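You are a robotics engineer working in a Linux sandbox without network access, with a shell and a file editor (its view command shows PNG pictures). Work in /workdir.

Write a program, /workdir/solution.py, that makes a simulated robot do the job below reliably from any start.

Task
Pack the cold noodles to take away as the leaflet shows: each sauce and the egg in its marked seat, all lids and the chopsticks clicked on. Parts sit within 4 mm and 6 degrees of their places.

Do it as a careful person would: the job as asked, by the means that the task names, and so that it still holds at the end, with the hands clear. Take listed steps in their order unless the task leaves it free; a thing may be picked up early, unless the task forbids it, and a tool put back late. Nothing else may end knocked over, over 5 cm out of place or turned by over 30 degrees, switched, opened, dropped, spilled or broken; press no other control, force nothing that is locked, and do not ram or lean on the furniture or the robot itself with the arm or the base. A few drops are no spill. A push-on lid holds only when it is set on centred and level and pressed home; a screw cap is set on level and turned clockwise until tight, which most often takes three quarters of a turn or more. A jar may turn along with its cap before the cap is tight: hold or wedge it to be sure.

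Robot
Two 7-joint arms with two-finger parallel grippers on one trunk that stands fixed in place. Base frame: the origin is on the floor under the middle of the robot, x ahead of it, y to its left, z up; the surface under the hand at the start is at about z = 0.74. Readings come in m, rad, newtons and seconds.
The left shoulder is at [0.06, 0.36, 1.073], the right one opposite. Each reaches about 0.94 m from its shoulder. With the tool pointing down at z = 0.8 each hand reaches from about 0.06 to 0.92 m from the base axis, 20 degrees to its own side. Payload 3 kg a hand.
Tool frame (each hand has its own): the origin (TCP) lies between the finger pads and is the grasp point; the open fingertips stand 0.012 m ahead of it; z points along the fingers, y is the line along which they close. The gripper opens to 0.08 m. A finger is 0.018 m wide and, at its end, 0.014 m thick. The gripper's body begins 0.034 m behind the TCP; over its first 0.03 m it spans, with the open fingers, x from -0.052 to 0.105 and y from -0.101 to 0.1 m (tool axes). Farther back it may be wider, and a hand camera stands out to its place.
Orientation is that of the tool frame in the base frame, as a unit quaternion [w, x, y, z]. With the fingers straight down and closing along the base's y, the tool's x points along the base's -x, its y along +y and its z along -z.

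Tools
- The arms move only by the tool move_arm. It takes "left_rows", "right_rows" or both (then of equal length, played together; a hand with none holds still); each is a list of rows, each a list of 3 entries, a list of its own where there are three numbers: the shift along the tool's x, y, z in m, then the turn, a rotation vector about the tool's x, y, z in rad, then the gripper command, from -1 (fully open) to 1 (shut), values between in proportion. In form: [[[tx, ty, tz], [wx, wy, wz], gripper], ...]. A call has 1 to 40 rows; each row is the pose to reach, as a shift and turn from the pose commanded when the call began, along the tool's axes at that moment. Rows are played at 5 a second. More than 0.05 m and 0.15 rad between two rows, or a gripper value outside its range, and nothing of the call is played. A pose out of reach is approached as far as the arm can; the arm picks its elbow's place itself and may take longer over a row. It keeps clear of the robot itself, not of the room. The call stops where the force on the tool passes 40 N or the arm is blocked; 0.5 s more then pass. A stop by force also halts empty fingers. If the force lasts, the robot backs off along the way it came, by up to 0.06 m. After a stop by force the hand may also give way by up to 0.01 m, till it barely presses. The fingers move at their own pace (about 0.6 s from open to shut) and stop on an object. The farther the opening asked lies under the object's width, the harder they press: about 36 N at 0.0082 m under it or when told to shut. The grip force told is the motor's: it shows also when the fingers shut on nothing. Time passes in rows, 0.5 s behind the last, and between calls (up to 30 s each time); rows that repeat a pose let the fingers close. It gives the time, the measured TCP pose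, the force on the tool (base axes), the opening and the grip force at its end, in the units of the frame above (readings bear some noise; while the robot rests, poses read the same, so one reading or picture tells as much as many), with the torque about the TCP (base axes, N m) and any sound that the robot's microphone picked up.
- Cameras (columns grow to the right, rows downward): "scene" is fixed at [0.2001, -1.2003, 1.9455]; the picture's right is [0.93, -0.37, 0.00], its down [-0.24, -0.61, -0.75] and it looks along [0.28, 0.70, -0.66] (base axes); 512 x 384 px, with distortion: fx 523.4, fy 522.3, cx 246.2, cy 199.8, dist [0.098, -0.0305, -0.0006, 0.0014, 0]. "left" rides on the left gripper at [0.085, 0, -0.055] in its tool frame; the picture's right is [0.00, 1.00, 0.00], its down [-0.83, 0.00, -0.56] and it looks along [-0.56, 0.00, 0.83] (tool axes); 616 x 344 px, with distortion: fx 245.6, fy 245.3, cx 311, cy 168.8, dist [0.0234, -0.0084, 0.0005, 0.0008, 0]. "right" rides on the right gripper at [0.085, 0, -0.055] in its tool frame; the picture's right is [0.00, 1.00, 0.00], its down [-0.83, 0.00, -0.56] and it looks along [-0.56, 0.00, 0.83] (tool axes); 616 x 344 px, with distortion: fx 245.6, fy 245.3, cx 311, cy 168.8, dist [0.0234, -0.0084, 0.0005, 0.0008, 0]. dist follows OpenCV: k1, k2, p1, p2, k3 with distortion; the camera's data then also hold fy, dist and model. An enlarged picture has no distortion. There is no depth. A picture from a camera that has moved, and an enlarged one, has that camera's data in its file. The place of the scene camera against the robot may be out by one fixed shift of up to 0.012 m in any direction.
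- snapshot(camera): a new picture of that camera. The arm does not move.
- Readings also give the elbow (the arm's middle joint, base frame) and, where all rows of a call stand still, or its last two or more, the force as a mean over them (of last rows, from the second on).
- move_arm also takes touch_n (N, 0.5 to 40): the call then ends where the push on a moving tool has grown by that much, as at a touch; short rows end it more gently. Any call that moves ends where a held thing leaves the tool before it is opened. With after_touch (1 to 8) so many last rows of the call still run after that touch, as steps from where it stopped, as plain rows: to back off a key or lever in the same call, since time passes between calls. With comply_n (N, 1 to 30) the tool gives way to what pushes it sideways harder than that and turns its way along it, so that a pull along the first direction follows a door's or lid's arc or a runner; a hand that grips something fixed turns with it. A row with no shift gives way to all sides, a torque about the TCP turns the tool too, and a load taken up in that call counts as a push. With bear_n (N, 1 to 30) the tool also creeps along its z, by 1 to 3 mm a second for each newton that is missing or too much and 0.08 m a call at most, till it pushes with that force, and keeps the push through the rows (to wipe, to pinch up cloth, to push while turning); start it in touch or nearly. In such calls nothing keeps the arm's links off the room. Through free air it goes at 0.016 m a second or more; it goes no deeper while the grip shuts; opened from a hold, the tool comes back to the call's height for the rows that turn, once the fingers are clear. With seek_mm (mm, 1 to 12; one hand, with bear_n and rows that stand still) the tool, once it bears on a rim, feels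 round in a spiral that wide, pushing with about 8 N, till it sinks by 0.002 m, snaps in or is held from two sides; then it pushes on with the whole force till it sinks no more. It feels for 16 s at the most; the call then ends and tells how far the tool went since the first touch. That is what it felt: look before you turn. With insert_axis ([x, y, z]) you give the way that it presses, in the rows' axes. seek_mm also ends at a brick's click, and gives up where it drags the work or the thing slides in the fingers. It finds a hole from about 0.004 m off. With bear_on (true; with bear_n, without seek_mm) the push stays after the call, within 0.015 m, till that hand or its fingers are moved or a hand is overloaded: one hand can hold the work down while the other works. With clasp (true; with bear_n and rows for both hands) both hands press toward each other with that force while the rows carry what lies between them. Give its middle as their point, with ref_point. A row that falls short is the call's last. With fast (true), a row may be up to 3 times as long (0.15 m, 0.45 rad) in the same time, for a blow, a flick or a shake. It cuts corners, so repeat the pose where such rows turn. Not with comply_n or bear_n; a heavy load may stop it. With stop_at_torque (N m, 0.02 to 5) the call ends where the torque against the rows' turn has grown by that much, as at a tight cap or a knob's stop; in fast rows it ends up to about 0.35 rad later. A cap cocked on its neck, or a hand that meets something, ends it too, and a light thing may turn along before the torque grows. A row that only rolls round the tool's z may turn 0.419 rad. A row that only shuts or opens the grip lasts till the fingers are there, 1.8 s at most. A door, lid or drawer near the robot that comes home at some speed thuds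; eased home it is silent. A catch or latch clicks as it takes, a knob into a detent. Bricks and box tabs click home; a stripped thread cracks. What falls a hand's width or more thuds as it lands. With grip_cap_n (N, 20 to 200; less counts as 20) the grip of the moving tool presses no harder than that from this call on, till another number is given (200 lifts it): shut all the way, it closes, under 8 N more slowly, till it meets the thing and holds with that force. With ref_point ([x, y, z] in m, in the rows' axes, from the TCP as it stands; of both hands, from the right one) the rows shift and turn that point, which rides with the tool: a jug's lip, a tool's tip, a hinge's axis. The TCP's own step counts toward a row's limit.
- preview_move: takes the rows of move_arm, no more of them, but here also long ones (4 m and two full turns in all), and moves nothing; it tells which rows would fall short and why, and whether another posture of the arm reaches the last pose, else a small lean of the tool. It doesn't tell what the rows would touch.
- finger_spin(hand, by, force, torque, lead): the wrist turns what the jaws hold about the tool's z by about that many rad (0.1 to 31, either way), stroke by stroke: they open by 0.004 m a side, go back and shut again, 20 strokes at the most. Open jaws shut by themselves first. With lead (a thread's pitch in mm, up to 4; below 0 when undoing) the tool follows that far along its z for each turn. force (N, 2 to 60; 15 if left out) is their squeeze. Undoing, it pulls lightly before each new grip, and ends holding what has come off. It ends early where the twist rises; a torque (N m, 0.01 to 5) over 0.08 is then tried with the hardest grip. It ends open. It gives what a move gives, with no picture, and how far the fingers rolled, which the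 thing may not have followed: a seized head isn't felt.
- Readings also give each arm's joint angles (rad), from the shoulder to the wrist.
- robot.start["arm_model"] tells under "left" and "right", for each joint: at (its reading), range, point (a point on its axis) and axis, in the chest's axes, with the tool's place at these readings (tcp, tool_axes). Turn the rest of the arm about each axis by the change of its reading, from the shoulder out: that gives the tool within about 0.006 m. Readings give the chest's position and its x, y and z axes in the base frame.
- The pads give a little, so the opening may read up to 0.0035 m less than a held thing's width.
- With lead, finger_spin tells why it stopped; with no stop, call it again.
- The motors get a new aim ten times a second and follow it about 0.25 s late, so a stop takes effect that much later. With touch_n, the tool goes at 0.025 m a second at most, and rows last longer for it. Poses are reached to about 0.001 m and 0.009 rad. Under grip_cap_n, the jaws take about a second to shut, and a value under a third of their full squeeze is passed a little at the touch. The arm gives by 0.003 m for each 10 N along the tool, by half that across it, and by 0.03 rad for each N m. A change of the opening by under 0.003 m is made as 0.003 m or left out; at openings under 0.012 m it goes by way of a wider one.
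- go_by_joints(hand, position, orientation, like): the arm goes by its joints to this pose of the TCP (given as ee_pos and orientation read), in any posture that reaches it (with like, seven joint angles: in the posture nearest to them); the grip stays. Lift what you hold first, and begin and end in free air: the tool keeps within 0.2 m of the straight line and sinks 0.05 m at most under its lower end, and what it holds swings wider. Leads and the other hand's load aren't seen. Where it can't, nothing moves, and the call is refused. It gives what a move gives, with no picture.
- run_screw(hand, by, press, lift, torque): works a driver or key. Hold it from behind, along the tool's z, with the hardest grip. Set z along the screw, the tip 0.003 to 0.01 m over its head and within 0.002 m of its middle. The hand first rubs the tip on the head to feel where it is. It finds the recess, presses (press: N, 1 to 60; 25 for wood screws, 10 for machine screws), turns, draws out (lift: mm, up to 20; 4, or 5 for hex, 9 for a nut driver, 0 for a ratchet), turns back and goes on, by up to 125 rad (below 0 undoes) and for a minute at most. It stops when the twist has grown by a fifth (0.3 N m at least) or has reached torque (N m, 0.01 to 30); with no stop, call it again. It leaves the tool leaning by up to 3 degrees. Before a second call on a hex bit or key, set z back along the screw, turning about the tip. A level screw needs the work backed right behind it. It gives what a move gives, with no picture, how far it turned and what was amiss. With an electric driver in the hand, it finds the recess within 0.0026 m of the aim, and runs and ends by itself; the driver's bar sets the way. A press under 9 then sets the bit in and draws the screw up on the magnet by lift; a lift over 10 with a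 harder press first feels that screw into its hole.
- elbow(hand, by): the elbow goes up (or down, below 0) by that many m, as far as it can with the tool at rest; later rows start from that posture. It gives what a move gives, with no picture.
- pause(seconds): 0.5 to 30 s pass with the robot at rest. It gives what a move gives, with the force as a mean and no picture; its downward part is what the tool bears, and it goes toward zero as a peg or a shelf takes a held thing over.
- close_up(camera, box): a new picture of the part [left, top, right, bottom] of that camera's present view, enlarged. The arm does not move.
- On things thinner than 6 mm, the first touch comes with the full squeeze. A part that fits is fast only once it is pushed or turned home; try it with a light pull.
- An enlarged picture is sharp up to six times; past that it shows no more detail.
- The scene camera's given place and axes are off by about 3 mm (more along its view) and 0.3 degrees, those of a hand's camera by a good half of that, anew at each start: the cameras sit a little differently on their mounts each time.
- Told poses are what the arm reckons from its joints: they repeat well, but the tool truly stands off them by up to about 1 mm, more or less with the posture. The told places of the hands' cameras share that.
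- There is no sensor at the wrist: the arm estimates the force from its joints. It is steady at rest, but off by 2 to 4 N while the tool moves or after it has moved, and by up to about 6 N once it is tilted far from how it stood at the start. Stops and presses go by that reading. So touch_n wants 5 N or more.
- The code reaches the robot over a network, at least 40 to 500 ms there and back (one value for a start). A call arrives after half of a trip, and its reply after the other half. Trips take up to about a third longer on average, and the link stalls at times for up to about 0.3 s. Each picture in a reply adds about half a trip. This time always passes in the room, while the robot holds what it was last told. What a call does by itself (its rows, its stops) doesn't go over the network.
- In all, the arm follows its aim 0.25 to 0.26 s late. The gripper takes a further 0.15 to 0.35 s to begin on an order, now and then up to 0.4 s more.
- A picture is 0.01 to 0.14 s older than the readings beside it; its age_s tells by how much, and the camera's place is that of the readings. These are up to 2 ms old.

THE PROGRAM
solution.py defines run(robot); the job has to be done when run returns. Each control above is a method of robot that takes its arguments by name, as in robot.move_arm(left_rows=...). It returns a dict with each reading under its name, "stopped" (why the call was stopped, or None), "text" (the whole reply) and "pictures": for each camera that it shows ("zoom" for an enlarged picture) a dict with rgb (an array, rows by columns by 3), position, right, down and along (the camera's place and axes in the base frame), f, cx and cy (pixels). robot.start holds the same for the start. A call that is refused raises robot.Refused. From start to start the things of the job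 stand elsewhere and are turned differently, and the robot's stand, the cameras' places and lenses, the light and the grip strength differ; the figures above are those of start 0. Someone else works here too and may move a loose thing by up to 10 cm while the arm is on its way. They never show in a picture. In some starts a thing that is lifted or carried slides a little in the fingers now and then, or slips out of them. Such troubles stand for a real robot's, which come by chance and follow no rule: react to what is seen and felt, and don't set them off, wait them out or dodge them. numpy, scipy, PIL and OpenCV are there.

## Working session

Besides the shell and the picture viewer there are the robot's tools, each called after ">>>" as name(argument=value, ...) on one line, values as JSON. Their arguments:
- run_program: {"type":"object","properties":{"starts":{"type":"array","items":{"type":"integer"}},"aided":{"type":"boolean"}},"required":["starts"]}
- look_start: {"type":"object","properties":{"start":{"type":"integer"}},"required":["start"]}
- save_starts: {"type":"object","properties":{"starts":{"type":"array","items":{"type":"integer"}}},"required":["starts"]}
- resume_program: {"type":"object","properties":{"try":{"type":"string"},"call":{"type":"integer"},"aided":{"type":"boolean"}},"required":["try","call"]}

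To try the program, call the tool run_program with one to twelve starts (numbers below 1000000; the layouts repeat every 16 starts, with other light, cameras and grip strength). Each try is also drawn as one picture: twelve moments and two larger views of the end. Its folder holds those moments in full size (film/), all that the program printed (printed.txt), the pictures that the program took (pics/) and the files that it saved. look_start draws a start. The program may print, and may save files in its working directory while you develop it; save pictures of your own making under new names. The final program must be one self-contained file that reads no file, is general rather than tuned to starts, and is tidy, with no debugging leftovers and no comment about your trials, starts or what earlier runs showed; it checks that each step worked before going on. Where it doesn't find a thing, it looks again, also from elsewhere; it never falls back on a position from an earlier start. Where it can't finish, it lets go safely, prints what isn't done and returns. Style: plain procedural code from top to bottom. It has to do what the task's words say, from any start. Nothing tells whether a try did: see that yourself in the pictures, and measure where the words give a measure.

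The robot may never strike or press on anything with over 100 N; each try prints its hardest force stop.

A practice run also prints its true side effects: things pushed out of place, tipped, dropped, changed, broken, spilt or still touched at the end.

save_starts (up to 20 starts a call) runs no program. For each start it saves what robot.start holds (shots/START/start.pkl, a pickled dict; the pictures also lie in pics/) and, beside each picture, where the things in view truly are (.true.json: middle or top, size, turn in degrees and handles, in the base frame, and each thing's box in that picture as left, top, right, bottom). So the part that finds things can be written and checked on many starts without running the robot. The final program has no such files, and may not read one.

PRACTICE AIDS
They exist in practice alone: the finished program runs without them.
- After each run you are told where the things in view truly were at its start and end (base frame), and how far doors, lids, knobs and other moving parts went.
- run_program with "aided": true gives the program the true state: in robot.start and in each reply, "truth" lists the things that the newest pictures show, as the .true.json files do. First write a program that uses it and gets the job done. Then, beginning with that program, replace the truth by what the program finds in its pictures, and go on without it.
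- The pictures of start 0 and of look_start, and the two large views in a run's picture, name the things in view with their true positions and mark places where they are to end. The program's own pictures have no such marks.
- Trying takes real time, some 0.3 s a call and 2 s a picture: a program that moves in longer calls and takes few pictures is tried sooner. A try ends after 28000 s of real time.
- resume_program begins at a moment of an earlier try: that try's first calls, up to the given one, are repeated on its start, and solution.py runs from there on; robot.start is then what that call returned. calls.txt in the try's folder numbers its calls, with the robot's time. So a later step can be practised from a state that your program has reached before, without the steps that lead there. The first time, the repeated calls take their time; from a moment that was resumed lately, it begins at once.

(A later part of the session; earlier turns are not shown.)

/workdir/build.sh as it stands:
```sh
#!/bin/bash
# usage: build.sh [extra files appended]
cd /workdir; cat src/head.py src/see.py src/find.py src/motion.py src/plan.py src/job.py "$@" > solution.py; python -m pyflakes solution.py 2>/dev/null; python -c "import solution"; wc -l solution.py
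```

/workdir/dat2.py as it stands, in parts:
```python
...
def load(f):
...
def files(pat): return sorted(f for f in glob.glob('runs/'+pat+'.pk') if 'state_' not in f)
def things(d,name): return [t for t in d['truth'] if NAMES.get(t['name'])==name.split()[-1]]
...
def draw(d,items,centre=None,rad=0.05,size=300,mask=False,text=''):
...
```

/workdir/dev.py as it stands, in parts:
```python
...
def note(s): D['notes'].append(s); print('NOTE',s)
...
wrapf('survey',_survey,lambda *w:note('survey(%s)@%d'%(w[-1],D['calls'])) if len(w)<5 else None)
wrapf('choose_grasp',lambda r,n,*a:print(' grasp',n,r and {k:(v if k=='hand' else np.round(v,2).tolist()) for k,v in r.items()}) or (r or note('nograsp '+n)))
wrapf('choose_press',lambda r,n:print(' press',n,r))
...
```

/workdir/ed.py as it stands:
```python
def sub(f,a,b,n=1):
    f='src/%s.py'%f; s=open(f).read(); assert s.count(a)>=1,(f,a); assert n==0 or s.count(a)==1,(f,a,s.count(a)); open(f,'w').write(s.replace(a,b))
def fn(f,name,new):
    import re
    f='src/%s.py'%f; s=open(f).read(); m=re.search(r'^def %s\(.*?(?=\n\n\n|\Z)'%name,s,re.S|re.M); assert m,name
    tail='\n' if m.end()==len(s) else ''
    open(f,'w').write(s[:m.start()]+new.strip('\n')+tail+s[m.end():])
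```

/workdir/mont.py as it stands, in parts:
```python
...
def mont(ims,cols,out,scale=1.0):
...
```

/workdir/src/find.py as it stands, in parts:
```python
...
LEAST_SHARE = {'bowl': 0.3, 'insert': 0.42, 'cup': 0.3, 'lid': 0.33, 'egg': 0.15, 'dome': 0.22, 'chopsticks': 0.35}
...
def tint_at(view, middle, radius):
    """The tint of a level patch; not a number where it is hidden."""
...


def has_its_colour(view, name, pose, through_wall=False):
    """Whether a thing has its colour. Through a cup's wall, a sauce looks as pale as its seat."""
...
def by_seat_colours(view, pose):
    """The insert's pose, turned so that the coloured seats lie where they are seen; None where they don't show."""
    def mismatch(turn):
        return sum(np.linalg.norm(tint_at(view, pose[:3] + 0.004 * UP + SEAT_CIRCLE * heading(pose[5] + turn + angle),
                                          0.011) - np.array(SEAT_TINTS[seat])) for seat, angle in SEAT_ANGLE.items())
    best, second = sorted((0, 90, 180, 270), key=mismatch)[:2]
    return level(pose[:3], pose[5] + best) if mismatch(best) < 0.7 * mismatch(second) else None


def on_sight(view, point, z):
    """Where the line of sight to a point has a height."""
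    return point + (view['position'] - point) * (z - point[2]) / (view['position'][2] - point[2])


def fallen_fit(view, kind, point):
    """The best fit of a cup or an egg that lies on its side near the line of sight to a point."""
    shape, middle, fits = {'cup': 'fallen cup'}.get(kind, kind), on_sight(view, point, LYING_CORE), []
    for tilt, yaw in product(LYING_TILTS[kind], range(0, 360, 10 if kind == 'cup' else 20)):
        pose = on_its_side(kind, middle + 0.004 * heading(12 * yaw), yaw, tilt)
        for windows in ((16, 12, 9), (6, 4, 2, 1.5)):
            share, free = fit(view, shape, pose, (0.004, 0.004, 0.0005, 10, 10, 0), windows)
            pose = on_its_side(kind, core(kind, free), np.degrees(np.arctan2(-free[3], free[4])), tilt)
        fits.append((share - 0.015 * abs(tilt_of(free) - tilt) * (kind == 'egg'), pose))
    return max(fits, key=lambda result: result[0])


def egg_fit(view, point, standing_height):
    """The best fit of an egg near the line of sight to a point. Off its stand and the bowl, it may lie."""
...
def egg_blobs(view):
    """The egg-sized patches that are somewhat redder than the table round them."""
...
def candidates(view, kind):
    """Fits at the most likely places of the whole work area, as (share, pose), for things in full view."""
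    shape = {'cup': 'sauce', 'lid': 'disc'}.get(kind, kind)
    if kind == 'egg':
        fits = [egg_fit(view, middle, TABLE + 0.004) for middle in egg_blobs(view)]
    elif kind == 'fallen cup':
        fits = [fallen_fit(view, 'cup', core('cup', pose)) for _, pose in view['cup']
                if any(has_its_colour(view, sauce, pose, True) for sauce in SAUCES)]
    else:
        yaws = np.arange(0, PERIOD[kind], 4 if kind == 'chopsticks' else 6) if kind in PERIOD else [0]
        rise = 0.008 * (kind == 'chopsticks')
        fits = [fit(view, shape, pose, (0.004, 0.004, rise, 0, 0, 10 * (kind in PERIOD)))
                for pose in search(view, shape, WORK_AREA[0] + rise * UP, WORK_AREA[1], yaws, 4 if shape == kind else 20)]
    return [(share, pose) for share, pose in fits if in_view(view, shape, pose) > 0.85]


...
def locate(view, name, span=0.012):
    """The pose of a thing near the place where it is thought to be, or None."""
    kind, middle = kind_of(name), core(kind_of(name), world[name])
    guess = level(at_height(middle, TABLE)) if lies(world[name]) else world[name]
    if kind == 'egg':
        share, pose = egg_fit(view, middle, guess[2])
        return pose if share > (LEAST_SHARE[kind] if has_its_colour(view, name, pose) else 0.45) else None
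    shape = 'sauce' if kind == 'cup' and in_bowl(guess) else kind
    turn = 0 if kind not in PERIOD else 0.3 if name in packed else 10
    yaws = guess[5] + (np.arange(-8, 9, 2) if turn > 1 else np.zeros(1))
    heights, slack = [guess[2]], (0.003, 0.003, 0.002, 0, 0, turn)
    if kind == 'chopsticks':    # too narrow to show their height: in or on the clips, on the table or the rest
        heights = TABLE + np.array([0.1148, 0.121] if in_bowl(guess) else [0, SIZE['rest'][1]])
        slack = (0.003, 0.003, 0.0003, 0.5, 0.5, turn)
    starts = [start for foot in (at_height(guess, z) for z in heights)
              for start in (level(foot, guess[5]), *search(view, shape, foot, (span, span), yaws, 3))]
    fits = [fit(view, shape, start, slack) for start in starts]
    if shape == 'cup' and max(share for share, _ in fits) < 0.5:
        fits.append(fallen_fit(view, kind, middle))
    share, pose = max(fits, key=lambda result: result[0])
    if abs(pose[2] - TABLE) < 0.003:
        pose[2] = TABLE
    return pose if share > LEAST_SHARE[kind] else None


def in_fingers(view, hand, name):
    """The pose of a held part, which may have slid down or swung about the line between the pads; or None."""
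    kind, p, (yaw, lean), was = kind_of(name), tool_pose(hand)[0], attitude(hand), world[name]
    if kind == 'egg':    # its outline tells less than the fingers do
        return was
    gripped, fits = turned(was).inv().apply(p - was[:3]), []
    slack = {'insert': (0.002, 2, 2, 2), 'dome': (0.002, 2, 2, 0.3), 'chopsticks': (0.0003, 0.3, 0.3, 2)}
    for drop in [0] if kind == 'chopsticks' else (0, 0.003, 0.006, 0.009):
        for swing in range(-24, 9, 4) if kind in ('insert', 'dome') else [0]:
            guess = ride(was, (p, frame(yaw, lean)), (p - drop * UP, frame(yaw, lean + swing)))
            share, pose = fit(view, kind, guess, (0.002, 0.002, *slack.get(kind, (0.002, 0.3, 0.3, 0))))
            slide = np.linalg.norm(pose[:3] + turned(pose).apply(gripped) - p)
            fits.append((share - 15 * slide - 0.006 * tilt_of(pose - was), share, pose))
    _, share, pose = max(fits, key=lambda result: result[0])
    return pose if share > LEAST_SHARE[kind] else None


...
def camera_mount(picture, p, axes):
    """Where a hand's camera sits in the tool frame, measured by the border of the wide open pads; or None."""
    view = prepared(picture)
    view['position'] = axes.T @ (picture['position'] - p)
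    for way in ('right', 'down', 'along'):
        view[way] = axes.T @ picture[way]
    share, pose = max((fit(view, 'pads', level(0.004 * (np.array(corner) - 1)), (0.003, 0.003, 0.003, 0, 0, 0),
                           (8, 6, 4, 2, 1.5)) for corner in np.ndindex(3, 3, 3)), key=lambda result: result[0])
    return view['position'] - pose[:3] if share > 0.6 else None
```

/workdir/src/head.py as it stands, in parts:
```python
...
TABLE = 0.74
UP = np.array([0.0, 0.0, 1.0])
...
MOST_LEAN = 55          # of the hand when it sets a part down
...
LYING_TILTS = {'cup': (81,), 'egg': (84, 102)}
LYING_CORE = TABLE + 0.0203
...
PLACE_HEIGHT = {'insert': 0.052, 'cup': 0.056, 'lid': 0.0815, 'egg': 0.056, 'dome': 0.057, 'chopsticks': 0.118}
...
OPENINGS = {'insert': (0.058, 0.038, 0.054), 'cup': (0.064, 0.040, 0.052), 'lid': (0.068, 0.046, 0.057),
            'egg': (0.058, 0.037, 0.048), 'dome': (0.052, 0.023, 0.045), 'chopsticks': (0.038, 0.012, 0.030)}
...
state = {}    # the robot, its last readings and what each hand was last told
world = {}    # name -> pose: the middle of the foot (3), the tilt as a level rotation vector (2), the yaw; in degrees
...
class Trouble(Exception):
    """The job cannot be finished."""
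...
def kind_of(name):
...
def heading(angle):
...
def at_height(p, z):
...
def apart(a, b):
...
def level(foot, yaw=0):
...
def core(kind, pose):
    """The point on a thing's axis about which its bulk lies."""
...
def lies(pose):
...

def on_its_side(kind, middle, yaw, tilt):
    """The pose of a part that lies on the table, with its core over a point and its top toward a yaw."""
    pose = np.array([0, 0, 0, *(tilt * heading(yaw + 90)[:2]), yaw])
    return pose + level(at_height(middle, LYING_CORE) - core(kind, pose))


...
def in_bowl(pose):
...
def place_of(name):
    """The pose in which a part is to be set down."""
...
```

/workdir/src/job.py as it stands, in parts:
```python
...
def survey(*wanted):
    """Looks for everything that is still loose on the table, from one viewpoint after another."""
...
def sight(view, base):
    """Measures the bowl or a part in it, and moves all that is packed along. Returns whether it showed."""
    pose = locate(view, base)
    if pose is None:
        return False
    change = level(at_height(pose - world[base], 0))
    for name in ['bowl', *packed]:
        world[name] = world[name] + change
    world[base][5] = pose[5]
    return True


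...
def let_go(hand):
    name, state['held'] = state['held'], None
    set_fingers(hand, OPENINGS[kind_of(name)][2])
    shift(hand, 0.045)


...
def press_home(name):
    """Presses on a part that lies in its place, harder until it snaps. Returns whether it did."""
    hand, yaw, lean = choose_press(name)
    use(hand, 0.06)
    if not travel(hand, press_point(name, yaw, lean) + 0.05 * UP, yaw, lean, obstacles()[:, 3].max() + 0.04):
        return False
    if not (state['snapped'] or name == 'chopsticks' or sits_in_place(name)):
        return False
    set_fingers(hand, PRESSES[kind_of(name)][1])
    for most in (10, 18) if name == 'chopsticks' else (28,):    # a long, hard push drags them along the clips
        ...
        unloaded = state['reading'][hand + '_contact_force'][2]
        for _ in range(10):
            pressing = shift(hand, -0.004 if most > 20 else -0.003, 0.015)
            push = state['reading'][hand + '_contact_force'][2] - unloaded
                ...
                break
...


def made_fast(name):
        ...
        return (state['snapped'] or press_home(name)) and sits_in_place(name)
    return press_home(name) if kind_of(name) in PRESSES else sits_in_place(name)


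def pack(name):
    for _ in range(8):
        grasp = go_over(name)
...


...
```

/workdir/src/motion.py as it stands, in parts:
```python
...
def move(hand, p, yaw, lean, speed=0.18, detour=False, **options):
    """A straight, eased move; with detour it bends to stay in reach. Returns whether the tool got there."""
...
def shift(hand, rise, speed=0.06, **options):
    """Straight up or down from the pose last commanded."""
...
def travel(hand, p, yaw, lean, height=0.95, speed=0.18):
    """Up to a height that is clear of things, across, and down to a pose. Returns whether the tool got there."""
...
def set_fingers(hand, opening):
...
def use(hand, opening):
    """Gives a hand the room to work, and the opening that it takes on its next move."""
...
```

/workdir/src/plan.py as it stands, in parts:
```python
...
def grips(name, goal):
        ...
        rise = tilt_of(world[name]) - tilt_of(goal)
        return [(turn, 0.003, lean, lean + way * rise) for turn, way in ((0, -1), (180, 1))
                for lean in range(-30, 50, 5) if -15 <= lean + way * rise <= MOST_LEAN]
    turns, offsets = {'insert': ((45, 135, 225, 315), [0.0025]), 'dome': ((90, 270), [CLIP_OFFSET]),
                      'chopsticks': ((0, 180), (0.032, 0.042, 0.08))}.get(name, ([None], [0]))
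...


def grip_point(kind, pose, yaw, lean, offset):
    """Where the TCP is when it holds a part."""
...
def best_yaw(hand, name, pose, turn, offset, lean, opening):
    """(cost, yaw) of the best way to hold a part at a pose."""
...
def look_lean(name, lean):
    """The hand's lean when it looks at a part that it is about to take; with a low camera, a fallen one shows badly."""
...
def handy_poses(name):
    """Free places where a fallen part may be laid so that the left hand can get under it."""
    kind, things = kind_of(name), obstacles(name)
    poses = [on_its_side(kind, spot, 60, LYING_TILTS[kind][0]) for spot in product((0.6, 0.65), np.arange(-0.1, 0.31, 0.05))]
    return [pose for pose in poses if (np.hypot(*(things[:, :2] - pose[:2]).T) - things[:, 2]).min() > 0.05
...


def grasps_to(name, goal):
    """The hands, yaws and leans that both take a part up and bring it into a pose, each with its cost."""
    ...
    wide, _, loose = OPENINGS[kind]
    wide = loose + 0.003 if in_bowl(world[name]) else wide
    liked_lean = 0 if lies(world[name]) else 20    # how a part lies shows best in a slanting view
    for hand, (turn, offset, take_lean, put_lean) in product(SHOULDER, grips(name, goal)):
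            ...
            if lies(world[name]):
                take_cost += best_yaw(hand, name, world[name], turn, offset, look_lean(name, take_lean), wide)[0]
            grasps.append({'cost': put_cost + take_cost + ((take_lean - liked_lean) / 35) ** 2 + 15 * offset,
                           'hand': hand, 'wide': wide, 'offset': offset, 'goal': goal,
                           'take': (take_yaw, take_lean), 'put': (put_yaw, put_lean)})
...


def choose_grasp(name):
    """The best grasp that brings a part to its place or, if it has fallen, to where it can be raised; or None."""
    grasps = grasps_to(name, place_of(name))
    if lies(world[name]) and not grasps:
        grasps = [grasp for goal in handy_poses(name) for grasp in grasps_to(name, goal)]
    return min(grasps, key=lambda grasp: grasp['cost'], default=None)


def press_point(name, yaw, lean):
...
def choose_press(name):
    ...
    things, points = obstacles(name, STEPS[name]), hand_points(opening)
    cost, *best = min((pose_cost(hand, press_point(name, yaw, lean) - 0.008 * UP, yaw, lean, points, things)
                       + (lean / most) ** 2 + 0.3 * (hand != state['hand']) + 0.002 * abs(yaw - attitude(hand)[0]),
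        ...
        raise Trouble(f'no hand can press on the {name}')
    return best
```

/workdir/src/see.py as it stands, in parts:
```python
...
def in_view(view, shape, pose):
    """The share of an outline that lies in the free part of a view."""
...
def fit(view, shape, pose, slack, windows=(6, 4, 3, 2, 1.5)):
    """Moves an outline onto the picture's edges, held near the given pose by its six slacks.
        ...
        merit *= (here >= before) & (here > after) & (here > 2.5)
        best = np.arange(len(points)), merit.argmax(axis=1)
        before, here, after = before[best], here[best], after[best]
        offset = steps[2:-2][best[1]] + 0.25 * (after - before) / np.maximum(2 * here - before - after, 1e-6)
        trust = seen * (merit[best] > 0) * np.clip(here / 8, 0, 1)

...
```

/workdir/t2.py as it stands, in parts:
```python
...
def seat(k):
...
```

```bash
cd /workdir && grep -h "fingers 0.04[06]0\|fingers 0.0230\|fingers 0.0120\|fingers 0.0380" runs/040*/log.txt | awk '{k=$2; if($4>2){if(!(k in lo)||$3<lo[k])lo[k]=$3; if($3>hi[k])hi[k]=$3}} END{for(k in lo)print k,lo[k],hi[k]}'; cat > e4.py <<'E'
from ed import *
fn('head','on_its_side','''def on_its_side(kind, middle, yaw, tilt):
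    """The pose of a part with its core at a point and its top tilted toward a yaw."""
    pose = np.array([0, 0, 0, *(tilt * heading(yaw + 90)[:2]), yaw])
    return pose + level(middle - core(kind, pose))
''')
sub('find','''            pose = on_its_side(kind, core(kind, free), np.degrees(np.arctan2(-free[3], free[4])), tilt)''',
'''            pose = on_its_side(kind, at_height(core(kind, free), LYING_CORE), np.degrees(np.arctan2(-free[3], free[4])), tilt)''')
fn('find','egg_fit','''def leaning_fit(view, point, z):
    """The best fit of an egg that leans in its stand or seat. One view tells where it is, but not which way it leans."""
    starts = [on_its_side('egg', on_sight(view, point, z) + 0.004 * heading(4 * yaw), yaw, tilt)
              for tilt, yaw in product((30, 60, 90), range(0, 360, 30))]
    share, pose = best(fit(view, 'egg', start, (0.004, 0.004, 0.002, 10, 10, 0), (16, 12, 9, 6, 4, 2, 1.5)) for start in starts)
    return share - 0.1, on_its_side('egg', on_sight(view, core('egg', pose), z), 0, LYING_TILTS['egg'][0])


def egg_fit(view, point, standing_height):
    """The best fit of an egg near the line of sight to a point. Whether it leans shows only from near by."""
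    foot = on_sight(view, point, standing_height + 0.026) - 0.026 * UP
    fits = [fit(view, 'egg', level(foot + [x, y, 0]), (0.004, 0.004, 0.002, 0, 0, 0), (9, 6, 4, 2, 1.5))
            for x, y in product((-0.006, 0, 0.006), repeat=2)]
    if apart(foot, world.get('stand', foot)) > 0.015 and not in_bowl(foot):
        fits.append(fallen_fit(view, 'egg', point))
    elif np.linalg.norm(view['position'] - point) < 0.25:
        fits.append(leaning_fit(view, point, standing_height + 0.023))
    return best(fits)
''')
sub('find','''def on_sight(''','''def best(fits):
    return max(fits, key=lambda result: result[0])


def on_sight(''')
sub('find','    return max(fits, key=lambda result: result[0])\n\n\ndef leaning','    return best(fits)\n\n\ndef leaning')
sub('find','''    share, pose = max(fits, key=lambda result: result[0])''','''    share, pose = best(fits)''')
sub('find','''    _, share, pose = max(fits, key=lambda result: result[0])''','''    _, share, pose = best(fits)''')
sub('find','''    share, pose = max((fit(view, 'pads', level(0.004 * (np.array(corner) - 1)), (0.003, 0.003, 0.003, 0, 0, 0),
                           (8, 6, 4, 2, 1.5)) for corner in np.ndindex(3, 3, 3)), key=lambda result: result[0])''',
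'''    share, pose = best(fit(view, 'pads', level(start), (0.003, 0.003, 0.003, 0, 0, 0), (8, 6, 4, 2, 1.5))
                       for start in product((-0.004, 0, 0.004), repeat=3))''')
sub('find','''    best, second = sorted((0, 90, 180, 270), key=mismatch)[:2]
    return level(pose[:3], pose[5] + best) if mismatch(best) <''','''    first, second = sorted((0, 90, 180, 270), key=mismatch)[:2]
    return level(pose[:3], pose[5] + first) if mismatch(first) <''')
sub('find','''    guess = level(at_height(middle, TABLE)) if lies(world[name]) else world[name]
    if kind == 'egg':
        share, pose = egg_fit(view, middle, guess[2])
        return pose if share > (LEAST_SHARE[kind] if has_its_colour(view, name, pose) else 0.45) else None
''','''    if kind == 'egg':
        share, pose = egg_fit(view, middle, TABLE + (PLACE_HEIGHT[kind] if in_bowl(world[name]) else 0.004))
        return pose if share > (LEAST_SHARE[kind] if has_its_colour(view, name, pose) else 0.45) else None
    guess = level(at_height(middle, TABLE)) if lies(world[name]) else world[name]
''')
sub('plan','''        return [(turn, 0.003, lean, lean + way * rise) for turn, way in ((0, -1), (180, 1))
                for lean in range(-30, 50, 5) if -15 <= lean + way * rise <= MOST_LEAN]
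''','''        ways = [(0, -1), (180, 1), *((turn, 0) for turn in range(15, 360, 30) if name == 'egg' and lies(goal))]
        return [(turn, 0.003, lean, lean + way * rise) for turn, way in ways
                for lean in range(-30, 50, 5) if -15 <= lean + way * rise <= MOST_LEAN]
''')
sub('plan','''on_its_side(kind, spot, 60, LYING_TILTS[kind][0]) for spot in product((0.6, 0.65), np.arange(-0.1, 0.31, 0.05))]''',
'''on_its_side(kind, np.array([x, y, LYING_CORE]), 60, LYING_TILTS[kind][0])
             for x, y in product((0.6, 0.65), np.arange(-0.1, 0.31, 0.05))]''')
sub('plan','''    wide = loose + 0.003 if in_bowl(world[name]) else wide
''','''    wide = 0.066 if lies(world[name]) else loose + 0.003 if in_bowl(world[name]) else wide
''')
sub('plan','''                take_cost += best_yaw(hand, name, world[name], turn, offset, look_lean(name, take_lean), wide)[0]
''','''                take_cost += best_yaw(hand, name, world[name], turn, offset, look_lean(name, take_lean), wide)[0]
                take_cost += 3 * (turn % 180 > 0)
''')
fn('plan','choose_grasp','''def choose_grasp(name):
    """The best grasp that brings a part to its place or, if it has fallen, to where it can be raised; or None."""
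    leans = lies(world[name]) and core(kind_of(name), world[name])[2] > LYING_CORE + 0.004
    grasps = [] if leans else grasps_to(name, place_of(name))
    if lies(world[name]) and not grasps:
        grasps = [grasp for goal in handy_poses(name) for grasp in grasps_to(name, goal)]
    return min(grasps, key=lambda grasp: grasp['cost'], default=None)
''')
sub('plan','''    cost, *best = min(''','''    cost, *press = min(''')
sub('plan','''    return best
''','''    return press
''')
sub('job','''    set_fingers(hand, OPENINGS[kind_of(name)][2])
''','''    set_fingers(hand, max(OPENINGS[kind_of(name)][2], state['reading'][hand + '_grip_width'] + 0.0065))
''')
sub('job','''    if pose is None:
        return False
    world[name] = pose
    near =''','''    if pose is None:
        return False
    world[name] = pose
    near = not lies(pose) and''')
sub('job','for _ in range(8):','for _ in range(10):')
sub('see','''        best = np.arange(len(points)), merit.argmax(axis=1)
        before, here, after = before[best], here[best], after[best]
        offset = steps[2:-2][best[1]] + 0.25''','''        peak = np.arange(len(points)), merit.argmax(axis=1)
        before, here, after = before[peak], here[peak], after[peak]
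        offset = steps[2:-2][peak[1]] + 0.25''')
sub('see','merit[best]','merit[peak]')
E
python e4.py && cat > tx.py <<'E'

def topple(name, rng):
    """Development: lets the egg fall back askew into its stand, or lays it on the table."""
    kind=kind_of(name); was=world[name].copy(); opts=[]
    for tl,pl in ((45,-10),(40,0),(-15,35),(-15,45),(0,40),(30,-10)):
        for _ in range(6):
            y2=rng.uniform(-120,240); hand='right'
            c1,y1=best_yaw(hand,name,was,None,0,tl,OPENINGS[kind][0]); c2,y2=best_yaw(hand,name,level(was[:3],y2),0,0,pl,OPENINGS[kind][0])
            if c1+c2<5: opts.append((hand,y1,tl,y2,pl))
    if not opts: note('no topple'); return
    hand,y1,tl,y2,pl=opts[rng.integers(len(opts))]
    use(hand,OPENINGS[kind][0]); p=grip_point(kind,was,y1,tl,0)
    travel(hand,p+.03*UP,y1,tl); move(hand,p,y1,tl,.05,touch_n=9); set_fingers(hand,OPENINGS[kind][1])
    p=grip_point(kind,was,y2,pl,0)+.002*UP
    travel(hand,p+.03*UP,y2,pl,speed=.12) and move(hand,p,y2,pl,.03,touch_n=7); set_fingers(hand,OPENINGS[kind][0]); shift(hand,.05)
    note('topple by %d dir %d'%(pl-tl,y2))
    survey(name)
_pack0=pack
def pack(name):
    seed=int(abs(state['robot'].start['left_ee_pos'][0])*1e4+state['mount']['left'][0]*1e7)
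    if name=='egg': topple(name,np.random.default_rng(seed+len(name)))
    _pack0(name)
    if name=='egg': raise Trouble('test over')
STEPS={k:v for k,v in STEPS.items() if 'lid' not in k}
E
./build.sh dev.py tx.py; grep -n "best\b" src/*.py | grep -v '"""\|best(' 
```

```text
0.0120 0.0179 0.0188
0.0400 0.0441 0.0455
0.0380 0.0435 0.0446
0.0230 0.031 0.0314
0.0460 0.0504 0.0514
1178 solution.py
src/head.py:30:PACK_YAW = 90           # the way that insert, dome and chopsticks are to lie, which the hands reach best
src/plan.py:95:    liked_lean = 0 if lies(world[name]) else 20    # how a part lies shows best in a slanting view
```

>>> run_program(starts=[122,123,124,125,126,127,131,134], aided=true)

```text
start 122: the program ran to its end; ended at 375 s after 194 calls; force stops 0; side effects: none; picture: runs/041_start122/film.png
truly, at the start (base frame, m): takeaway bowl middle [0.778, 0.06, 0.771], turned -89.0 degrees; sauce insert middle [0.666, 0.293, 0.748], turned -105.0 degrees; chilli oil cup middle [0.701, -0.154, 0.755], turned -93.0 degrees; vinegar cup middle [0.722, -0.237, 0.755], turned -103.0 degrees; sesame paste cup middle [0.756, -0.059, 0.755], turned -90.0 degrees; tea egg middle [0.8, -0.143, 0.771], turned -63.0 degrees; cup lid middle [0.628, -0.097, 0.744], turned -86.0 degrees; cup lid middle [0.597, -0.184, 0.744], turned -95.0 degrees; cup lid middle [0.595, -0.291, 0.744], turned -115.0 degrees; dome lid middle [0.871, 0.297, 0.775], turned -75.0 degrees; chopstick pack middle [0.63, 0.06, 0.757], turned -102.0 degrees; chopstick rest middle [0.629, 0.055, 0.746], turned -102.0 degrees
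truly, at the end (base frame, m): takeaway bowl middle [0.778, 0.06, 0.771], turned -89.0 degrees; sauce insert middle [0.779, 0.061, 0.8], turned -90.0 degrees; chilli oil cup middle [0.809, 0.09, 0.811], turned -53.0 degrees; vinegar cup middle [0.809, 0.031, 0.811], turned 62.0 degrees; sesame paste cup middle [0.75, 0.09, 0.811], turned 178.0 degrees; tea egg middle [0.749, 0.031, 0.823], turned 153.0 degrees; cup lid middle [0.628, -0.097, 0.744], turned -86.0 degrees; cup lid middle [0.597, -0.184, 0.744], turned -95.0 degrees; cup lid middle [0.595, -0.291, 0.744], turned -115.0 degrees; dome lid middle [0.871, 0.297, 0.775], turned -75.0 degrees; chopstick pack middle [0.63, 0.06, 0.757], turned -102.0 degrees
packed 5 t=374 cpu=41 | ins1.4 chi0.8 vin0.4 ses1.0 egg0.4 !!dom254.6 dz-57 y15 !!cho338.0 dz-102 y-27 | thud@18; slip@18; set_down(insert)@18; survey(insert)@18; topple by 50 dir 164; survey(egg)@104; go_over(egg)@131; survey(egg)@131; sits(egg)@172

start 123: the program ran to its end; ended at 396 s after 165 calls; force stops 0; side effects: none; picture: runs/041_start123/film.png
truly, at the start (base frame, m): takeaway bowl middle [0.759, 0.061, 0.771], turned -79.0 degrees; sauce insert middle [0.629, 0.256, 0.748], turned -90.0 degrees; chilli oil cup middle [0.696, -0.168, 0.755], turned -72.0 degrees; vinegar cup middle [0.824, -0.274, 0.755], turned -53.0 degrees; sesame paste cup middle [0.698, -0.08, 0.755], turned -95.0 degrees; tea egg middle [0.798, -0.101, 0.771], turned -106.0 degrees; cup lid middle [0.59, -0.094, 0.744], turned -102.0 degrees; cup lid middle [0.578, -0.176, 0.744], turned -91.0 degrees; cup lid middle [0.609, -0.277, 0.744], turned -76.0 degrees; dome lid middle [0.83, 0.287, 0.775], turned -85.0 degrees; chopstick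 pack middle [0.597, 0.066, 0.757], turned -84.0 degrees; chopstick rest middle [0.597, 0.061, 0.746], turned -84.0 degrees; egg stand middle [0.798, -0.101, 0.747], turned -106.0 degrees
truly, at the end (base frame, m): takeaway bowl middle [0.759, 0.061, 0.771], turned -79.0 degrees; sauce insert middle [0.759, 0.061, 0.8], turned -90.0 degrees; chilli oil cup middle [0.789, 0.091, 0.811], turned -7.0 degrees; vinegar cup middle [0.79, 0.033, 0.811], turned 69.0 degrees; sesame paste cup middle [0.73, 0.092, 0.811], turned -135.0 degrees; tea egg middle [0.607, 0.243, 0.76], turned 59.0 degrees; cup lid middle [0.59, -0.094, 0.744], turned -102.0 degrees; cup lid middle [0.578, -0.176, 0.744], turned -91.0 degrees; cup lid middle [0.609, -0.277, 0.744], turned -76.0 degrees; dome lid middle [0.83, 0.287, 0.775], turned -85.0 degrees; chopstick pack middle [0.597, 0.066, 0.757], turned -84.0 degrees
packed 4 t=394 cpu=51 | ins0.0 chi0.4 vin2.1 ses1.5 !!egg244.5 dz-63 t84 !!dom236.9 dz-57 y5 !!cho321.1 dz-102 | set_down(chilli)@36; survey(chilli)@42; topple by -55 dir 71; survey(egg)@114; pick_up(egg)@146; survey(egg)@146

start 124: the program ran to its end; ended at 754 s after 298 calls; force stops 0; side effects: none; picture: runs/041_start124/film.png
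truly, at the start (base frame, m): takeaway bowl middle [0.778, 0.085, 0.771], turned -91.0 degrees; sauce insert middle [0.661, 0.269, 0.748], turned -79.0 degrees; chilli oil cup middle [0.792, -0.055, 0.755], turned -61.0 degrees; vinegar cup middle [0.689, -0.222, 0.755], turned -72.0 degrees; sesame paste cup middle [0.713, -0.122, 0.755], turned -91.0 degrees; tea egg middle [0.804, -0.168, 0.771], turned -57.0 degrees; cup lid middle [0.644, -0.09, 0.744], turned -82.0 degrees; cup lid middle [0.597, -0.168, 0.744], turned -83.0 degrees; cup lid middle [0.674, -0.316, 0.744], turned -61.0 degrees; dome lid middle [0.847, 0.282, 0.775], turned -93.0 degrees; chopstick pack middle [0.65, 0.052, 0.757], turned -90.0 degrees; chopstick rest middle [0.65, 0.047, 0.746], turned -90.0 degrees
truly, at the end (base frame, m): takeaway bowl middle [0.778, 0.085, 0.771], turned -91.0 degrees; sauce insert middle [0.778, 0.086, 0.8], turned -90.0 degrees; chilli oil cup middle [0.809, 0.115, 0.811], turned -97.0 degrees; vinegar cup middle [0.808, 0.056, 0.811], turned -116.0 degrees; sesame paste cup middle [0.749, 0.115, 0.811], turned -43.0 degrees; tea egg middle [0.605, 0.254, 0.76], turned -8.0 degrees; cup lid middle [0.644, -0.09, 0.744], turned -82.0 degrees; cup lid middle [0.597, -0.168, 0.744], turned -83.0 degrees; cup lid middle [0.674, -0.316, 0.744], turned -61.0 degrees; dome lid middle [0.847, 0.282, 0.775], turned -93.0 degrees; chopstick pack middle [0.65, 0.052, 0.757], turned -90.0 degrees
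packed 4 t=753 cpu=132 | ins1.0 chi1.5 vin0.4 ses1.0 !!egg244.2 dz-63 t84 !!dom208.7 dz-57 y-3 !!cho302.8 dz-102 y3 | set_down(chilli)@38; survey(chilli)@46; topple by -40 dir -35; survey(egg)@117; go_over(egg)@148; survey(egg)@148; reach@181; set_down(egg)@181; survey(egg)@187; go_over(egg)@201; survey(egg)@201; reach@221; set_down(egg)@221; survey(egg)@227; pick_up(egg)@239; survey(egg)@239; reach@255; set_down(egg)@255; survey(egg)@261; go_over(egg)@275; survey(egg)@275; pick_up(egg)@291; survey(egg)@291

start 125: the program ran to its end; ended at 419 s after 202 calls; force stops 0; side effects: none; picture: runs/041_start125/film.png
truly, at the start (base frame, m): takeaway bowl middle [0.787, 0.034, 0.771], turned -89.0 degrees; sauce insert middle [0.639, 0.255, 0.748], turned -99.0 degrees; chilli oil cup middle [0.725, -0.177, 0.755], turned -98.0 degrees; vinegar cup middle [0.706, -0.269, 0.755], turned -72.0 degrees; sesame paste cup middle [0.717, -0.104, 0.755], turned -80.0 degrees; tea egg middle [0.811, -0.109, 0.771], turned -124.0 degrees; cup lid middle [0.617, -0.097, 0.744], turned -88.0 degrees; cup lid middle [0.623, -0.183, 0.744], turned -96.0 degrees; cup lid middle [0.621, -0.285, 0.744], turned -68.0 degrees; dome lid middle [0.827, 0.229, 0.775], turned -88.0 degrees; chopstick pack middle [0.617, 0.046, 0.757], turned -121.0 degrees; chopstick rest middle [0.614, 0.041, 0.746], turned -121.0 degrees
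truly, at the end (base frame, m): takeaway bowl middle [0.787, 0.034, 0.771], turned -89.0 degrees; sauce insert middle [0.787, 0.034, 0.8], turned -90.0 degrees; chilli oil cup middle [0.817, 0.063, 0.811], turned -28.0 degrees; vinegar cup middle [0.817, 0.005, 0.811], turned 48.0 degrees; sesame paste cup middle [0.758, 0.064, 0.811], turned -104.0 degrees; tea egg middle [0.758, 0.007, 0.823], turned -178.0 degrees; cup lid middle [0.617, -0.097, 0.744], turned -88.0 degrees; cup lid middle [0.623, -0.183, 0.744], turned -96.0 degrees; cup lid middle [0.621, -0.285, 0.744], turned -68.0 degrees; dome lid middle [0.827, 0.229, 0.775], turned -88.0 degrees; chopstick pack middle [0.617, 0.046, 0.757], turned -121.0 degrees
packed 5 t=419 cpu=53 | ins0.0 chi0.8 vin0.8 ses0.8 egg2.8 !!dom199.1 dz-57 y2 !!cho278.5 dz-102 y-33 | topple by -40 dir -69; survey(egg)@92; pick_up(egg)@108; survey(egg)@108; go_over(egg)@134; survey(egg)@134

start 126: the program ran to its end; ended at 312 s after 158 calls; force stops 0; side effects: none; picture: runs/041_start126/film.png
truly, at the start (base frame, m): takeaway bowl middle [0.742, 0.052, 0.771], turned -76.0 degrees; sauce insert middle [0.659, 0.252, 0.748], turned -94.0 degrees; chilli oil cup middle [0.7, -0.179, 0.755], turned -90.0 degrees; vinegar cup middle [0.846, -0.251, 0.755], turned -99.0 degrees; sesame paste cup middle [0.688, -0.103, 0.755], turned -81.0 degrees; tea egg middle [0.804, -0.098, 0.771], turned -62.0 degrees; cup lid middle [0.603, -0.094, 0.744], turned -91.0 degrees; cup lid middle [0.623, -0.181, 0.744], turned -83.0 degrees; cup lid middle [0.637, -0.275, 0.744], turned -106.0 degrees; dome lid middle [0.839, 0.275, 0.775], turned -84.0 degrees; chopstick pack middle [0.596, 0.052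, 0.757], turned -85.0 degrees; chopstick rest middle [0.596, 0.047, 0.746], turned -85.0 degrees; egg stand middle [0.804, -0.098, 0.747], turned -62.0 degrees
truly, at the end (base frame, m): takeaway bowl middle [0.742, 0.052, 0.771], turned -76.0 degrees; sauce insert middle [0.742, 0.051, 0.8], turned -90.0 degrees; chilli oil cup middle [0.772, 0.079, 0.811], turned -46.0 degrees; vinegar cup middle [0.771, 0.021, 0.811], turned 37.0 degrees; sesame paste cup middle [0.713, 0.08, 0.811], turned -117.0 degrees; tea egg middle [0.715, 0.021, 0.823], turned 31.0 degrees; cup lid middle [0.603, -0.094, 0.744], turned -91.0 degrees; cup lid middle [0.623, -0.181, 0.744], turned -83.0 degrees; cup lid middle [0.637, -0.275, 0.744], turned -106.0 degrees; dome lid middle [0.839, 0.275, 0.775], turned -84.0 degrees; chopstick pack middle [0.596, 0.052, 0.757], turned -85.0 degrees
packed 5 t=311 cpu=25 | ins1.0 chi1.7 vin0.8 ses1.0 egg2.7 !!dom243.2 dz-57 y6 !!cho329.8 dz-102 | topple by -40 dir -25; survey(egg)@94

start 127: the program ran to its end; ended at 461 s after 198 calls; force stops 0; side effects: none; picture: runs/041_start127/film.png
truly, at the start (base frame, m): takeaway bowl middle [0.774, 0.056, 0.771], turned -93.0 degrees; sauce insert middle [0.626, 0.255, 0.748], turned -95.0 degrees; chilli oil cup middle [0.709, -0.19, 0.755], turned -81.0 degrees; vinegar cup middle [0.799, -0.257, 0.755], turned -83.0 degrees; sesame paste cup middle [0.733, -0.089, 0.755], turned -108.0 degrees; tea egg middle [0.819, -0.147, 0.771], turned -56.0 degrees; cup lid middle [0.641, -0.086, 0.744], turned -88.0 degrees; cup lid middle [0.624, -0.166, 0.744], turned -96.0 degrees; cup lid middle [0.701, -0.269, 0.744], turned -88.0 degrees; dome lid middle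 [0.827, 0.279, 0.775], turned -89.0 degrees; chopstick pack middle [0.636, 0.055, 0.757], turned -100.0 degrees; chopstick rest middle [0.635, 0.05, 0.746], turned -100.0 degrees; egg stand middle [0.819, -0.147, 0.747], turned -56.0 degrees
truly, at the end (base frame, m): takeaway bowl middle [0.774, 0.056, 0.771], turned -93.0 degrees; sauce insert middle [0.775, 0.056, 0.8], turned -90.0 degrees; chilli oil cup middle [0.806, 0.085, 0.811], turned -5.0 degrees; vinegar cup middle [0.805, 0.026, 0.811], turned 61.0 degrees; sesame paste cup middle [0.745, 0.086, 0.811], turned -40.0 degrees; tea egg middle [0.746, 0.027, 0.823], turned -149.0 degrees; cup lid middle [0.641, -0.086, 0.744], turned -88.0 degrees; cup lid middle [0.624, -0.166, 0.744], turned -96.0 degrees; cup lid middle [0.701, -0.269, 0.744], turned -88.0 degrees; dome lid middle [0.827, 0.279, 0.775], turned -89.0 degrees; chopstick pack middle [0.636, 0.055, 0.757], turned -100.0 degrees
packed 5 t=459 cpu=51 | ins1.0 chi1.5 vin0.4 ses0.4 egg1.0 !!dom229.2 dz-57 !!cho294.4 dz-102 y-11 | topple by 40 dir -128; survey(egg)@91; pick_up(egg)@105; survey(egg)@105; pick_up(egg)@119; survey(egg)@119; pick_up(egg)@133; survey(egg)@133

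start 131: the program ran to its end; ended at 213 s after 106 calls; force stops 0; side effects: none; picture: runs/041_start131/film.png
truly, at the start (base frame, m): takeaway bowl middle [0.793, 0.04, 0.771], turned -92.0 degrees; sauce insert middle [0.64, 0.279, 0.748], turned -98.0 degrees; chilli oil cup middle [0.827, -0.165, 0.755], turned -112.0 degrees; vinegar cup middle [0.702, -0.254, 0.755], turned -129.0 degrees; sesame paste cup middle [0.753, -0.135, 0.755], turned -82.0 degrees; tea egg middle [0.909, -0.097, 0.771], turned -91.0 degrees; cup lid middle [0.606, -0.084, 0.744], turned -96.0 degrees; cup lid middle [0.635, -0.175, 0.744], turned -80.0 degrees; cup lid middle [0.591, -0.286, 0.744], turned -75.0 degrees; dome lid middle [0.868, 0.246, 0.775], turned -120.0 degrees; chopstick pack middle [0.624, 0.056, 0.757], turned -84.0 degrees; chopstick rest middle [0.625, 0.051, 0.746], turned -84.0 degrees
truly, at the end (base frame, m): takeaway bowl middle [0.793, 0.04, 0.771], turned -92.0 degrees; sauce insert middle [0.794, 0.041, 0.8], turned -90.0 degrees; chilli oil cup middle [0.823, 0.07, 0.811], turned -169.0 degrees; vinegar cup middle [0.824, 0.011, 0.811], turned 31.0 degrees; sesame paste cup middle [0.764, 0.071, 0.811], turned -13.0 degrees; tea egg middle [0.764, 0.012, 0.823], turned 177.0 degrees; cup lid middle [0.606, -0.084, 0.744], turned -96.0 degrees; cup lid middle [0.635, -0.175, 0.744], turned -80.0 degrees; cup lid middle [0.591, -0.286, 0.744], turned -75.0 degrees; dome lid middle [0.868, 0.246, 0.775], turned -120.0 degrees; chopstick pack middle [0.624, 0.056, 0.757], turned -84.0 degrees
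packed 5 t=212 cpu=12 | ins1.4 chi1.0 vin0.4 ses0.4 egg0.8 !!dom219.2 dz-57 y-30 !!cho309.3 dz-102 y36 | no topple

start 134: the program ran to its end; ended at 472 s after 185 calls; force stops 0; side effects: none; picture: runs/041_start134/film.png
truly, at the start (base frame, m): takeaway bowl middle [0.732, 0.04, 0.771], turned -91.0 degrees; sauce insert middle [0.644, 0.275, 0.748], turned -81.0 degrees; chilli oil cup middle [0.719, -0.167, 0.755], turned -114.0 degrees; vinegar cup middle [0.816, -0.282, 0.755], turned -80.0 degrees; sesame paste cup middle [0.73, -0.084, 0.755], turned -100.0 degrees; tea egg middle [0.863, -0.125, 0.771], turned -86.0 degrees; cup lid middle [0.578, -0.083, 0.744], turned -100.0 degrees; cup lid middle [0.587, -0.177, 0.744], turned -78.0 degrees; cup lid middle [0.647, -0.307, 0.744], turned -83.0 degrees; dome lid middle [0.829, 0.271, 0.775], turned -85.0 degrees; chopstick pack middle [0.603, 0.065, 0.757], turned -90.0 degrees; chopstick rest middle [0.603, 0.06, 0.746], turned -90.0 degrees
truly, at the end (base frame, m): takeaway bowl middle [0.732, 0.04, 0.771], turned -91.0 degrees; sauce insert middle [0.732, 0.041, 0.8], turned -90.0 degrees; chilli oil cup middle [0.762, 0.071, 0.811], turned -77.0 degrees; vinegar cup middle [0.762, 0.011, 0.811], turned -94.0 degrees; sesame paste cup middle [0.702, 0.071, 0.811], turned 143.0 degrees; tea egg middle [0.704, 0.011, 0.822], turned -29.0 degrees; cup lid middle [0.578, -0.083, 0.744], turned -100.0 degrees; cup lid middle [0.587, -0.177, 0.744], turned -78.0 degrees; cup lid middle [0.647, -0.307, 0.744], turned -83.0 degrees; dome lid middle [0.829, 0.271, 0.775], turned -85.0 degrees; chopstick pack middle [0.603, 0.065, 0.757], turned -90.0 degrees
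packed 5 t=470 cpu=49 | ins1.0 chi0.4 vin0.4 ses0.4 egg1.7 !!dom250.5 dz-57 y5 !!cho305.8 dz-102 y-5 | topple by 60 dir -112; survey(egg)@91; slip@107; survey(egg)@107; nograsp egg; go_over(egg)@115; survey(egg)@115; go_over(egg)@142; survey(egg)@142
```

```bash
cd /workdir && F='survey \(insert\|dome\|chop\|.* lid\|bowl\|vin\|ses\|chi\)'; for s in 123 124; do grep -B9 "NOTE set_down(chilli)" runs/041_start$s/log.txt | cut -c1-200; echo; done; for s in 123 124; do grep -v "$F" runs/041_start$s/log.txt | sed -n '/topple by/,$p' | grep -v "^   move True\|NOTE\|^ look.*surv" | sed "s/'wide': [0-9.]*, 'offset': [0-9.]*, //; s/dyaw 0.0//; s/  */ /g" | cut -c1-170 | head -42; echo; done
```

```text
   move True call 30 off [-0.2 -0.1 -0.6] [-0.1  0.1] F [1.5, -2.3, 1.7]
 look 7 pick_up left call 31 t 61.5
  locate chilli [ 0.6962 -0.1685  0.74    0.      0.      0.    ] err [ 0.2 -0.5  0. ] dyaw 0.0 tilt 0/0
   move True call 32 off [ 0.4 -0.   0.1] [-0.1  0.1] F [1.6, 0.6, 1.0]
   fingers 0.0400 0.0445 14.1
  pick_up chilli True call 33
 look 8 set_down left call 36 t 72.2
  in_fingers chilli change None [([0.748, 0.059, 0.841], 8)] w 0.0445 12.7
  set_down chilli False call 36
NOTE set_down(chilli)@36

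   move True call 30 off [-0.2 -0.3 -0.3] [-0.1 -0.3] F [-0.2, -0.8, 0.3]
 look 7 pick_up right call 31 t 61.6
  locate chilli [ 0.7922 -0.0537  0.74    0.      0.      0.    ] err [0.2 1.3 0. ] dyaw 0.0 tilt 0/0
   move True call 32 off [-0.   0.7  0.1] [-0.2  0.2] F [0.7, 0.3, 2.6]
   fingers 0.0400 0.0454 21.3
  pick_up chilli True call 33
 look 8 set_down right call 38 t 82.7
  in_fingers chilli change None [([0.76, 0.087, 0.84], 0)] w 0.0454 21.8
  set_down chilli False call 38
NOTE set_down(chilli)@38

 survey egg [ 0.797 -0.104 0.744 0. 0. 0. ] err [1.3 3.1 3.2] tilt 0/54
=== PACK egg call 117
 grasp egg {'cost': 0.52, 'hand': 'right', 'goal': [0.73, 0.03, 0.8, 0.0, 0.0, 0.0], 'take': [138, 5], 'put': [134, 5]}
 look 23 go_over right call 121 t 277.9
 locate egg [ 0.7737 -0.1048 0.7645 0. 84. 0. ] err [-22.3 2.2 23.5] tilt 84/54
 grasp egg {'cost': 3.27, 'hand': 'right', 'goal': [0.59, 0.23, 0.76, -72.75, 42.0, 60.0], 'take': [135.0, 15.0], 'put': [195.0, 15.0]}
 look 24 go_over right call 125 t 286.1
 locate egg [ 0.7733 -0.1042 0.7645 0. 84. 0. ] err [-22.7 2.8 23.5] tilt 84/54
 go_over egg True call 125
 look 25 pick_up right call 127 t 289.1
 locate egg [ 0.7733 -0.1044 0.7645 0. 84. 0. ] err [-22.7 2.6 23.5] tilt 84/54
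 fingers 0.0370 0.0469 26.8
 pick_up egg True call 129
 fingers 0.0534 0.0537 0.1
 grasp egg {'cost': 1.29, 'hand': 'left', 'goal': [0.73, 0.03, 0.8, 0.0, 0.0, 60.74], 'take': [-119.26, -30.0], 'put': [-134.0, 53.96]}
 look 26 go_over left call 140 t 323.3
 locate egg [ 0.5909 0.266 0.7578 66.8914 50.8089 -52.7806] err [-16.1 23. 24.8] tilt 84/84
 grasp egg {'cost': 0.25, 'hand': 'left', 'goal': [0.59, 0.23, 0.76, -72.75, 42.0, 60.0], 'take': [-52.78, 0.0], 'put': [60.0, 0.0]}
 look 27 go_over left call 144 t 333.6
 locate egg [ 0.5871 0.2649 0.7578 61.8706 56.8158 -47.4387] err [-19.9 21.9 24.8] tilt 84/84
 go_over egg True call 144
 look 28 pick_up left call 146 t 336.5
 locate egg [ 0.5912 0.268 0.7654 89.1664 49.5313 -60.9481] err [-15.8 25. 32.4] tilt 102/84
 pick_up egg False call 146
Stopped, not found: egg. Not done: egg, dome, chopsticks
ins0.0 chi0.4 vin2.1 ses1.5 !!egg244.5 dz-63 t84 !!dom236.9 dz-57 y5 !!cho321.1 dz-102

 survey egg [ 0.786 -0.165 0.765 10.51 101.457 -5.914] err [-15.4 0.4 24.4] tilt 102/54
=== PACK egg call 120
 grasp egg {'cost': 0.23, 'hand': 'right', 'goal': [0.59, 0.23, 0.76, -72.75, 42.0, 60.0], 'take': [174.09, 0.0], 'put': [240.0, 18.0]}
 look 23 go_over right call 124 t 292.6
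 locate egg [ 0.8219 -0.1801 0.7654 -58.7103 -83.4092 144.859 ] err [ 20.9 -15.1 24.4] tilt 102/54
 grasp egg {'cost': 0.11, 'hand': 'right', 'goal': [0.59, 0.23, 0.76, -72.75, 42.0, 60.0], 'take': [144.86, 5.0], 'put': [60.0, -13.0]}
 look 24 go_over right call 128 t 303.6
 locate egg [ 0.7806 -0.1674 0.7645 0. 84. 0. ] err [-20.4 -2.4 23.5] tilt 84/54
 grasp egg {'cost': 0.22, 'hand': 'right', 'goal': [0.59, 0.18, 0.76, -72.75, 42.0, 60.0], 'take': [180.0, 0.0], 'put': [240.0, 0.0]}
 look 25 go_over right call 132 t 314.1
 locate egg [ 0.7795 -0.1664 0.7645 0. 84. 0. ] err [-21.5 -1.4 23.5] tilt 84/54
 go_over egg True call 132
 look 26 pick_up right call 134 t 316.5
 locate egg [ 0.7808 -0.1665 0.7645 0. 84. 0. ] err [-20.2 -1.5 23.5] tilt 84/54
 fingers 0.0370 0.042 20.8
 pick_up egg True call 136
 fingers 0.0485 0.0489 0.1
 grasp egg {'cost': 1.46, 'hand': 'left', 'goal': [0.75, 0.06, 0.8, 0.0, 0.0, 60.65], 'take': [-119.35, -30.0], 'put': [-134.0, 53.84]}
 look 27 go_over left call 148 t 354.9
 locate egg [ 0.6107 0.1981 0.7654 32.4384 -96.7044 -161.4566] err [27.7 10.1 33.4] tilt 102/102
 go_over egg False call 148
 survey egg [ 0.609 0.196 0.765 34.506 -95.986 -160.227] err [25.9 8. 33.4] tilt 102/102
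 grasp egg {'cost': 0.18, 'hand': 'right', 'goal': [0.59, 0.23, 0.76, -72.75, 42.0, 60.0], 'take': [199.77, 5.0], 'put': [60.0, -13.0]}
 look 31 go_over right call 159 t 393.6
 locate egg [ 0.6104 0.1979 0.7654 34.3415 -96.0451 -160.3252] err [27.4 9.9 33.4] tilt 102/102
 go_over egg True call 159
 look 32 pick_up right call 161 t 396.7
 locate egg [ 0.6105 0.1965 0.7654 28.3842 -97.9711 -163.8426] err [27.5 8.5 33.4] tilt 102/102
 fingers 0.0370 0.0391 8.4
 pick_up egg True call 163
 fingers 0.0480 0.0481 0.0
 grasp egg {'cost': 1.45, 'hand': 'left', 'goal': [0.75, 0.06, 0.8, 0.0, 0.0, 60.46], 'take': [-119.54, -30.0], 'put': [-134.0, 53.84]}
 look 33 go_over left call 175 t 433.6
 locate egg [ 0.5911 0.2313 0.7578 -73.7206 40.265 61.3574] err [-11.9 -22.7 24.8] tilt 84/84
 go_over egg True call 175
 look 34 pick_up left call 177 t 436.1
 locate egg [ 0.5916 0.2317 0.7578 -74.0893 39.5825 61.8865] err [-11.4 -22.3 24.8] tilt 84/84
 fingers 0.0370 0.0391 7.7
 pick_up egg True call 179
 >> call 181 447.2 left hand out of reach, approached as far as the arm can: row 15 (row 15: joint 1 at its end (1 is at the shoulder); short by 0.013 m and 0.07 rad)
 move False call 181 off [-14.3 34.8 -1.7] [ 2.4 -11.7] F [-0.6, -0.1, -2.0]
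 set_down egg False call 181
```

```bash
cd /workdir && cat > k69.py <<'E'
exec(open('dat2.py').read())
ims=[]
for f in ('runs/041_start123/008_set_down.pk','runs/041_start124/008_set_down.pk','runs/040_start111/008_set_down.pk','runs/040_start113/008_set_down.pk'):
    d=load(f); LEAST_SHARE['cup']=0
    p=in_fingers(d['view'],d['hand'],'chilli'); s=fit(d['view'],'cup',p,(.002,.002,.002,.3,.3,0))[0]
    print(f,s,d['view']['grain'],d['att'])
    ims.append(draw(d,[('cup',p,(0,255,0))],p[:3]+.015*UP,.045,308,text='%.2f'%s))
mont(ims,4,'m1.png'); ims=[]
for f in files('041_start123/*_survey')[-6:]:
    d=load(f); v=d['view']; T=things(d,'egg'); world.pop('egg',None)
    if not T: continue
    c=np.array(T[0]['centre']); B=egg_blobs(v); s,p=egg_fit(v,c,.744)
    print(f,[round(1000*apart(b,c)) for b in B],round(s,2),tint_at(v,c,.012).round(2),has_its_colour(v,'egg',p),round(in_view(v,'egg',p),2))
    ims.append(draw(d,[('egg',p,(0,255,0))],c,.08,308))
mont(ims[:4],4,'m2.png')
cv2.imwrite('m.png',np.vstack([cv2.imread('m1.png'),cv2.imread('m2.png')]))
E
python k69.py; grep -h "grasp egg.*-30.0" runs/041*/log.txt | wc -l; grep -c "joint 1" runs/04[01]*/log.txt runs/03[5789]*/log.txt | grep -v ":0"
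```

```text
runs/041_start123/008_set_down.pk 0.2876712328767123 1.0469870567321777 [-142.1754   19.6711]
runs/041_start124/008_set_down.pk 0.5970149253731343 0.5737982988357544 [210.1628  35.0872]
runs/040_start111/008_set_down.pk 0.6857142857142857 0.6360706090927124 [-142.1282   24.9005]
runs/040_start113/008_set_down.pk 0.6619718309859155 0.8133864998817444 [209.5612  25.2088]
runs/041_start123/029_survey.pk [21] 0.67 [0.11 0.09 0.03] False 1.0
21
runs/041_start124/log.txt:3Traceback (most recent call last):
  File "/workdir/k69.py", line 13, in <module>
    print(f,[round(1000*apart(b,c)) for b in B],round(s,2),tint_at(v,c,.012).round(2),has_its_colour(v,'egg',p),round(in_view(v,'egg',p),2))
                                                           ^^^^^^^^^^^^^^^^^^^^^^^
AttributeError: 'float' object has no attribute 'round'
```

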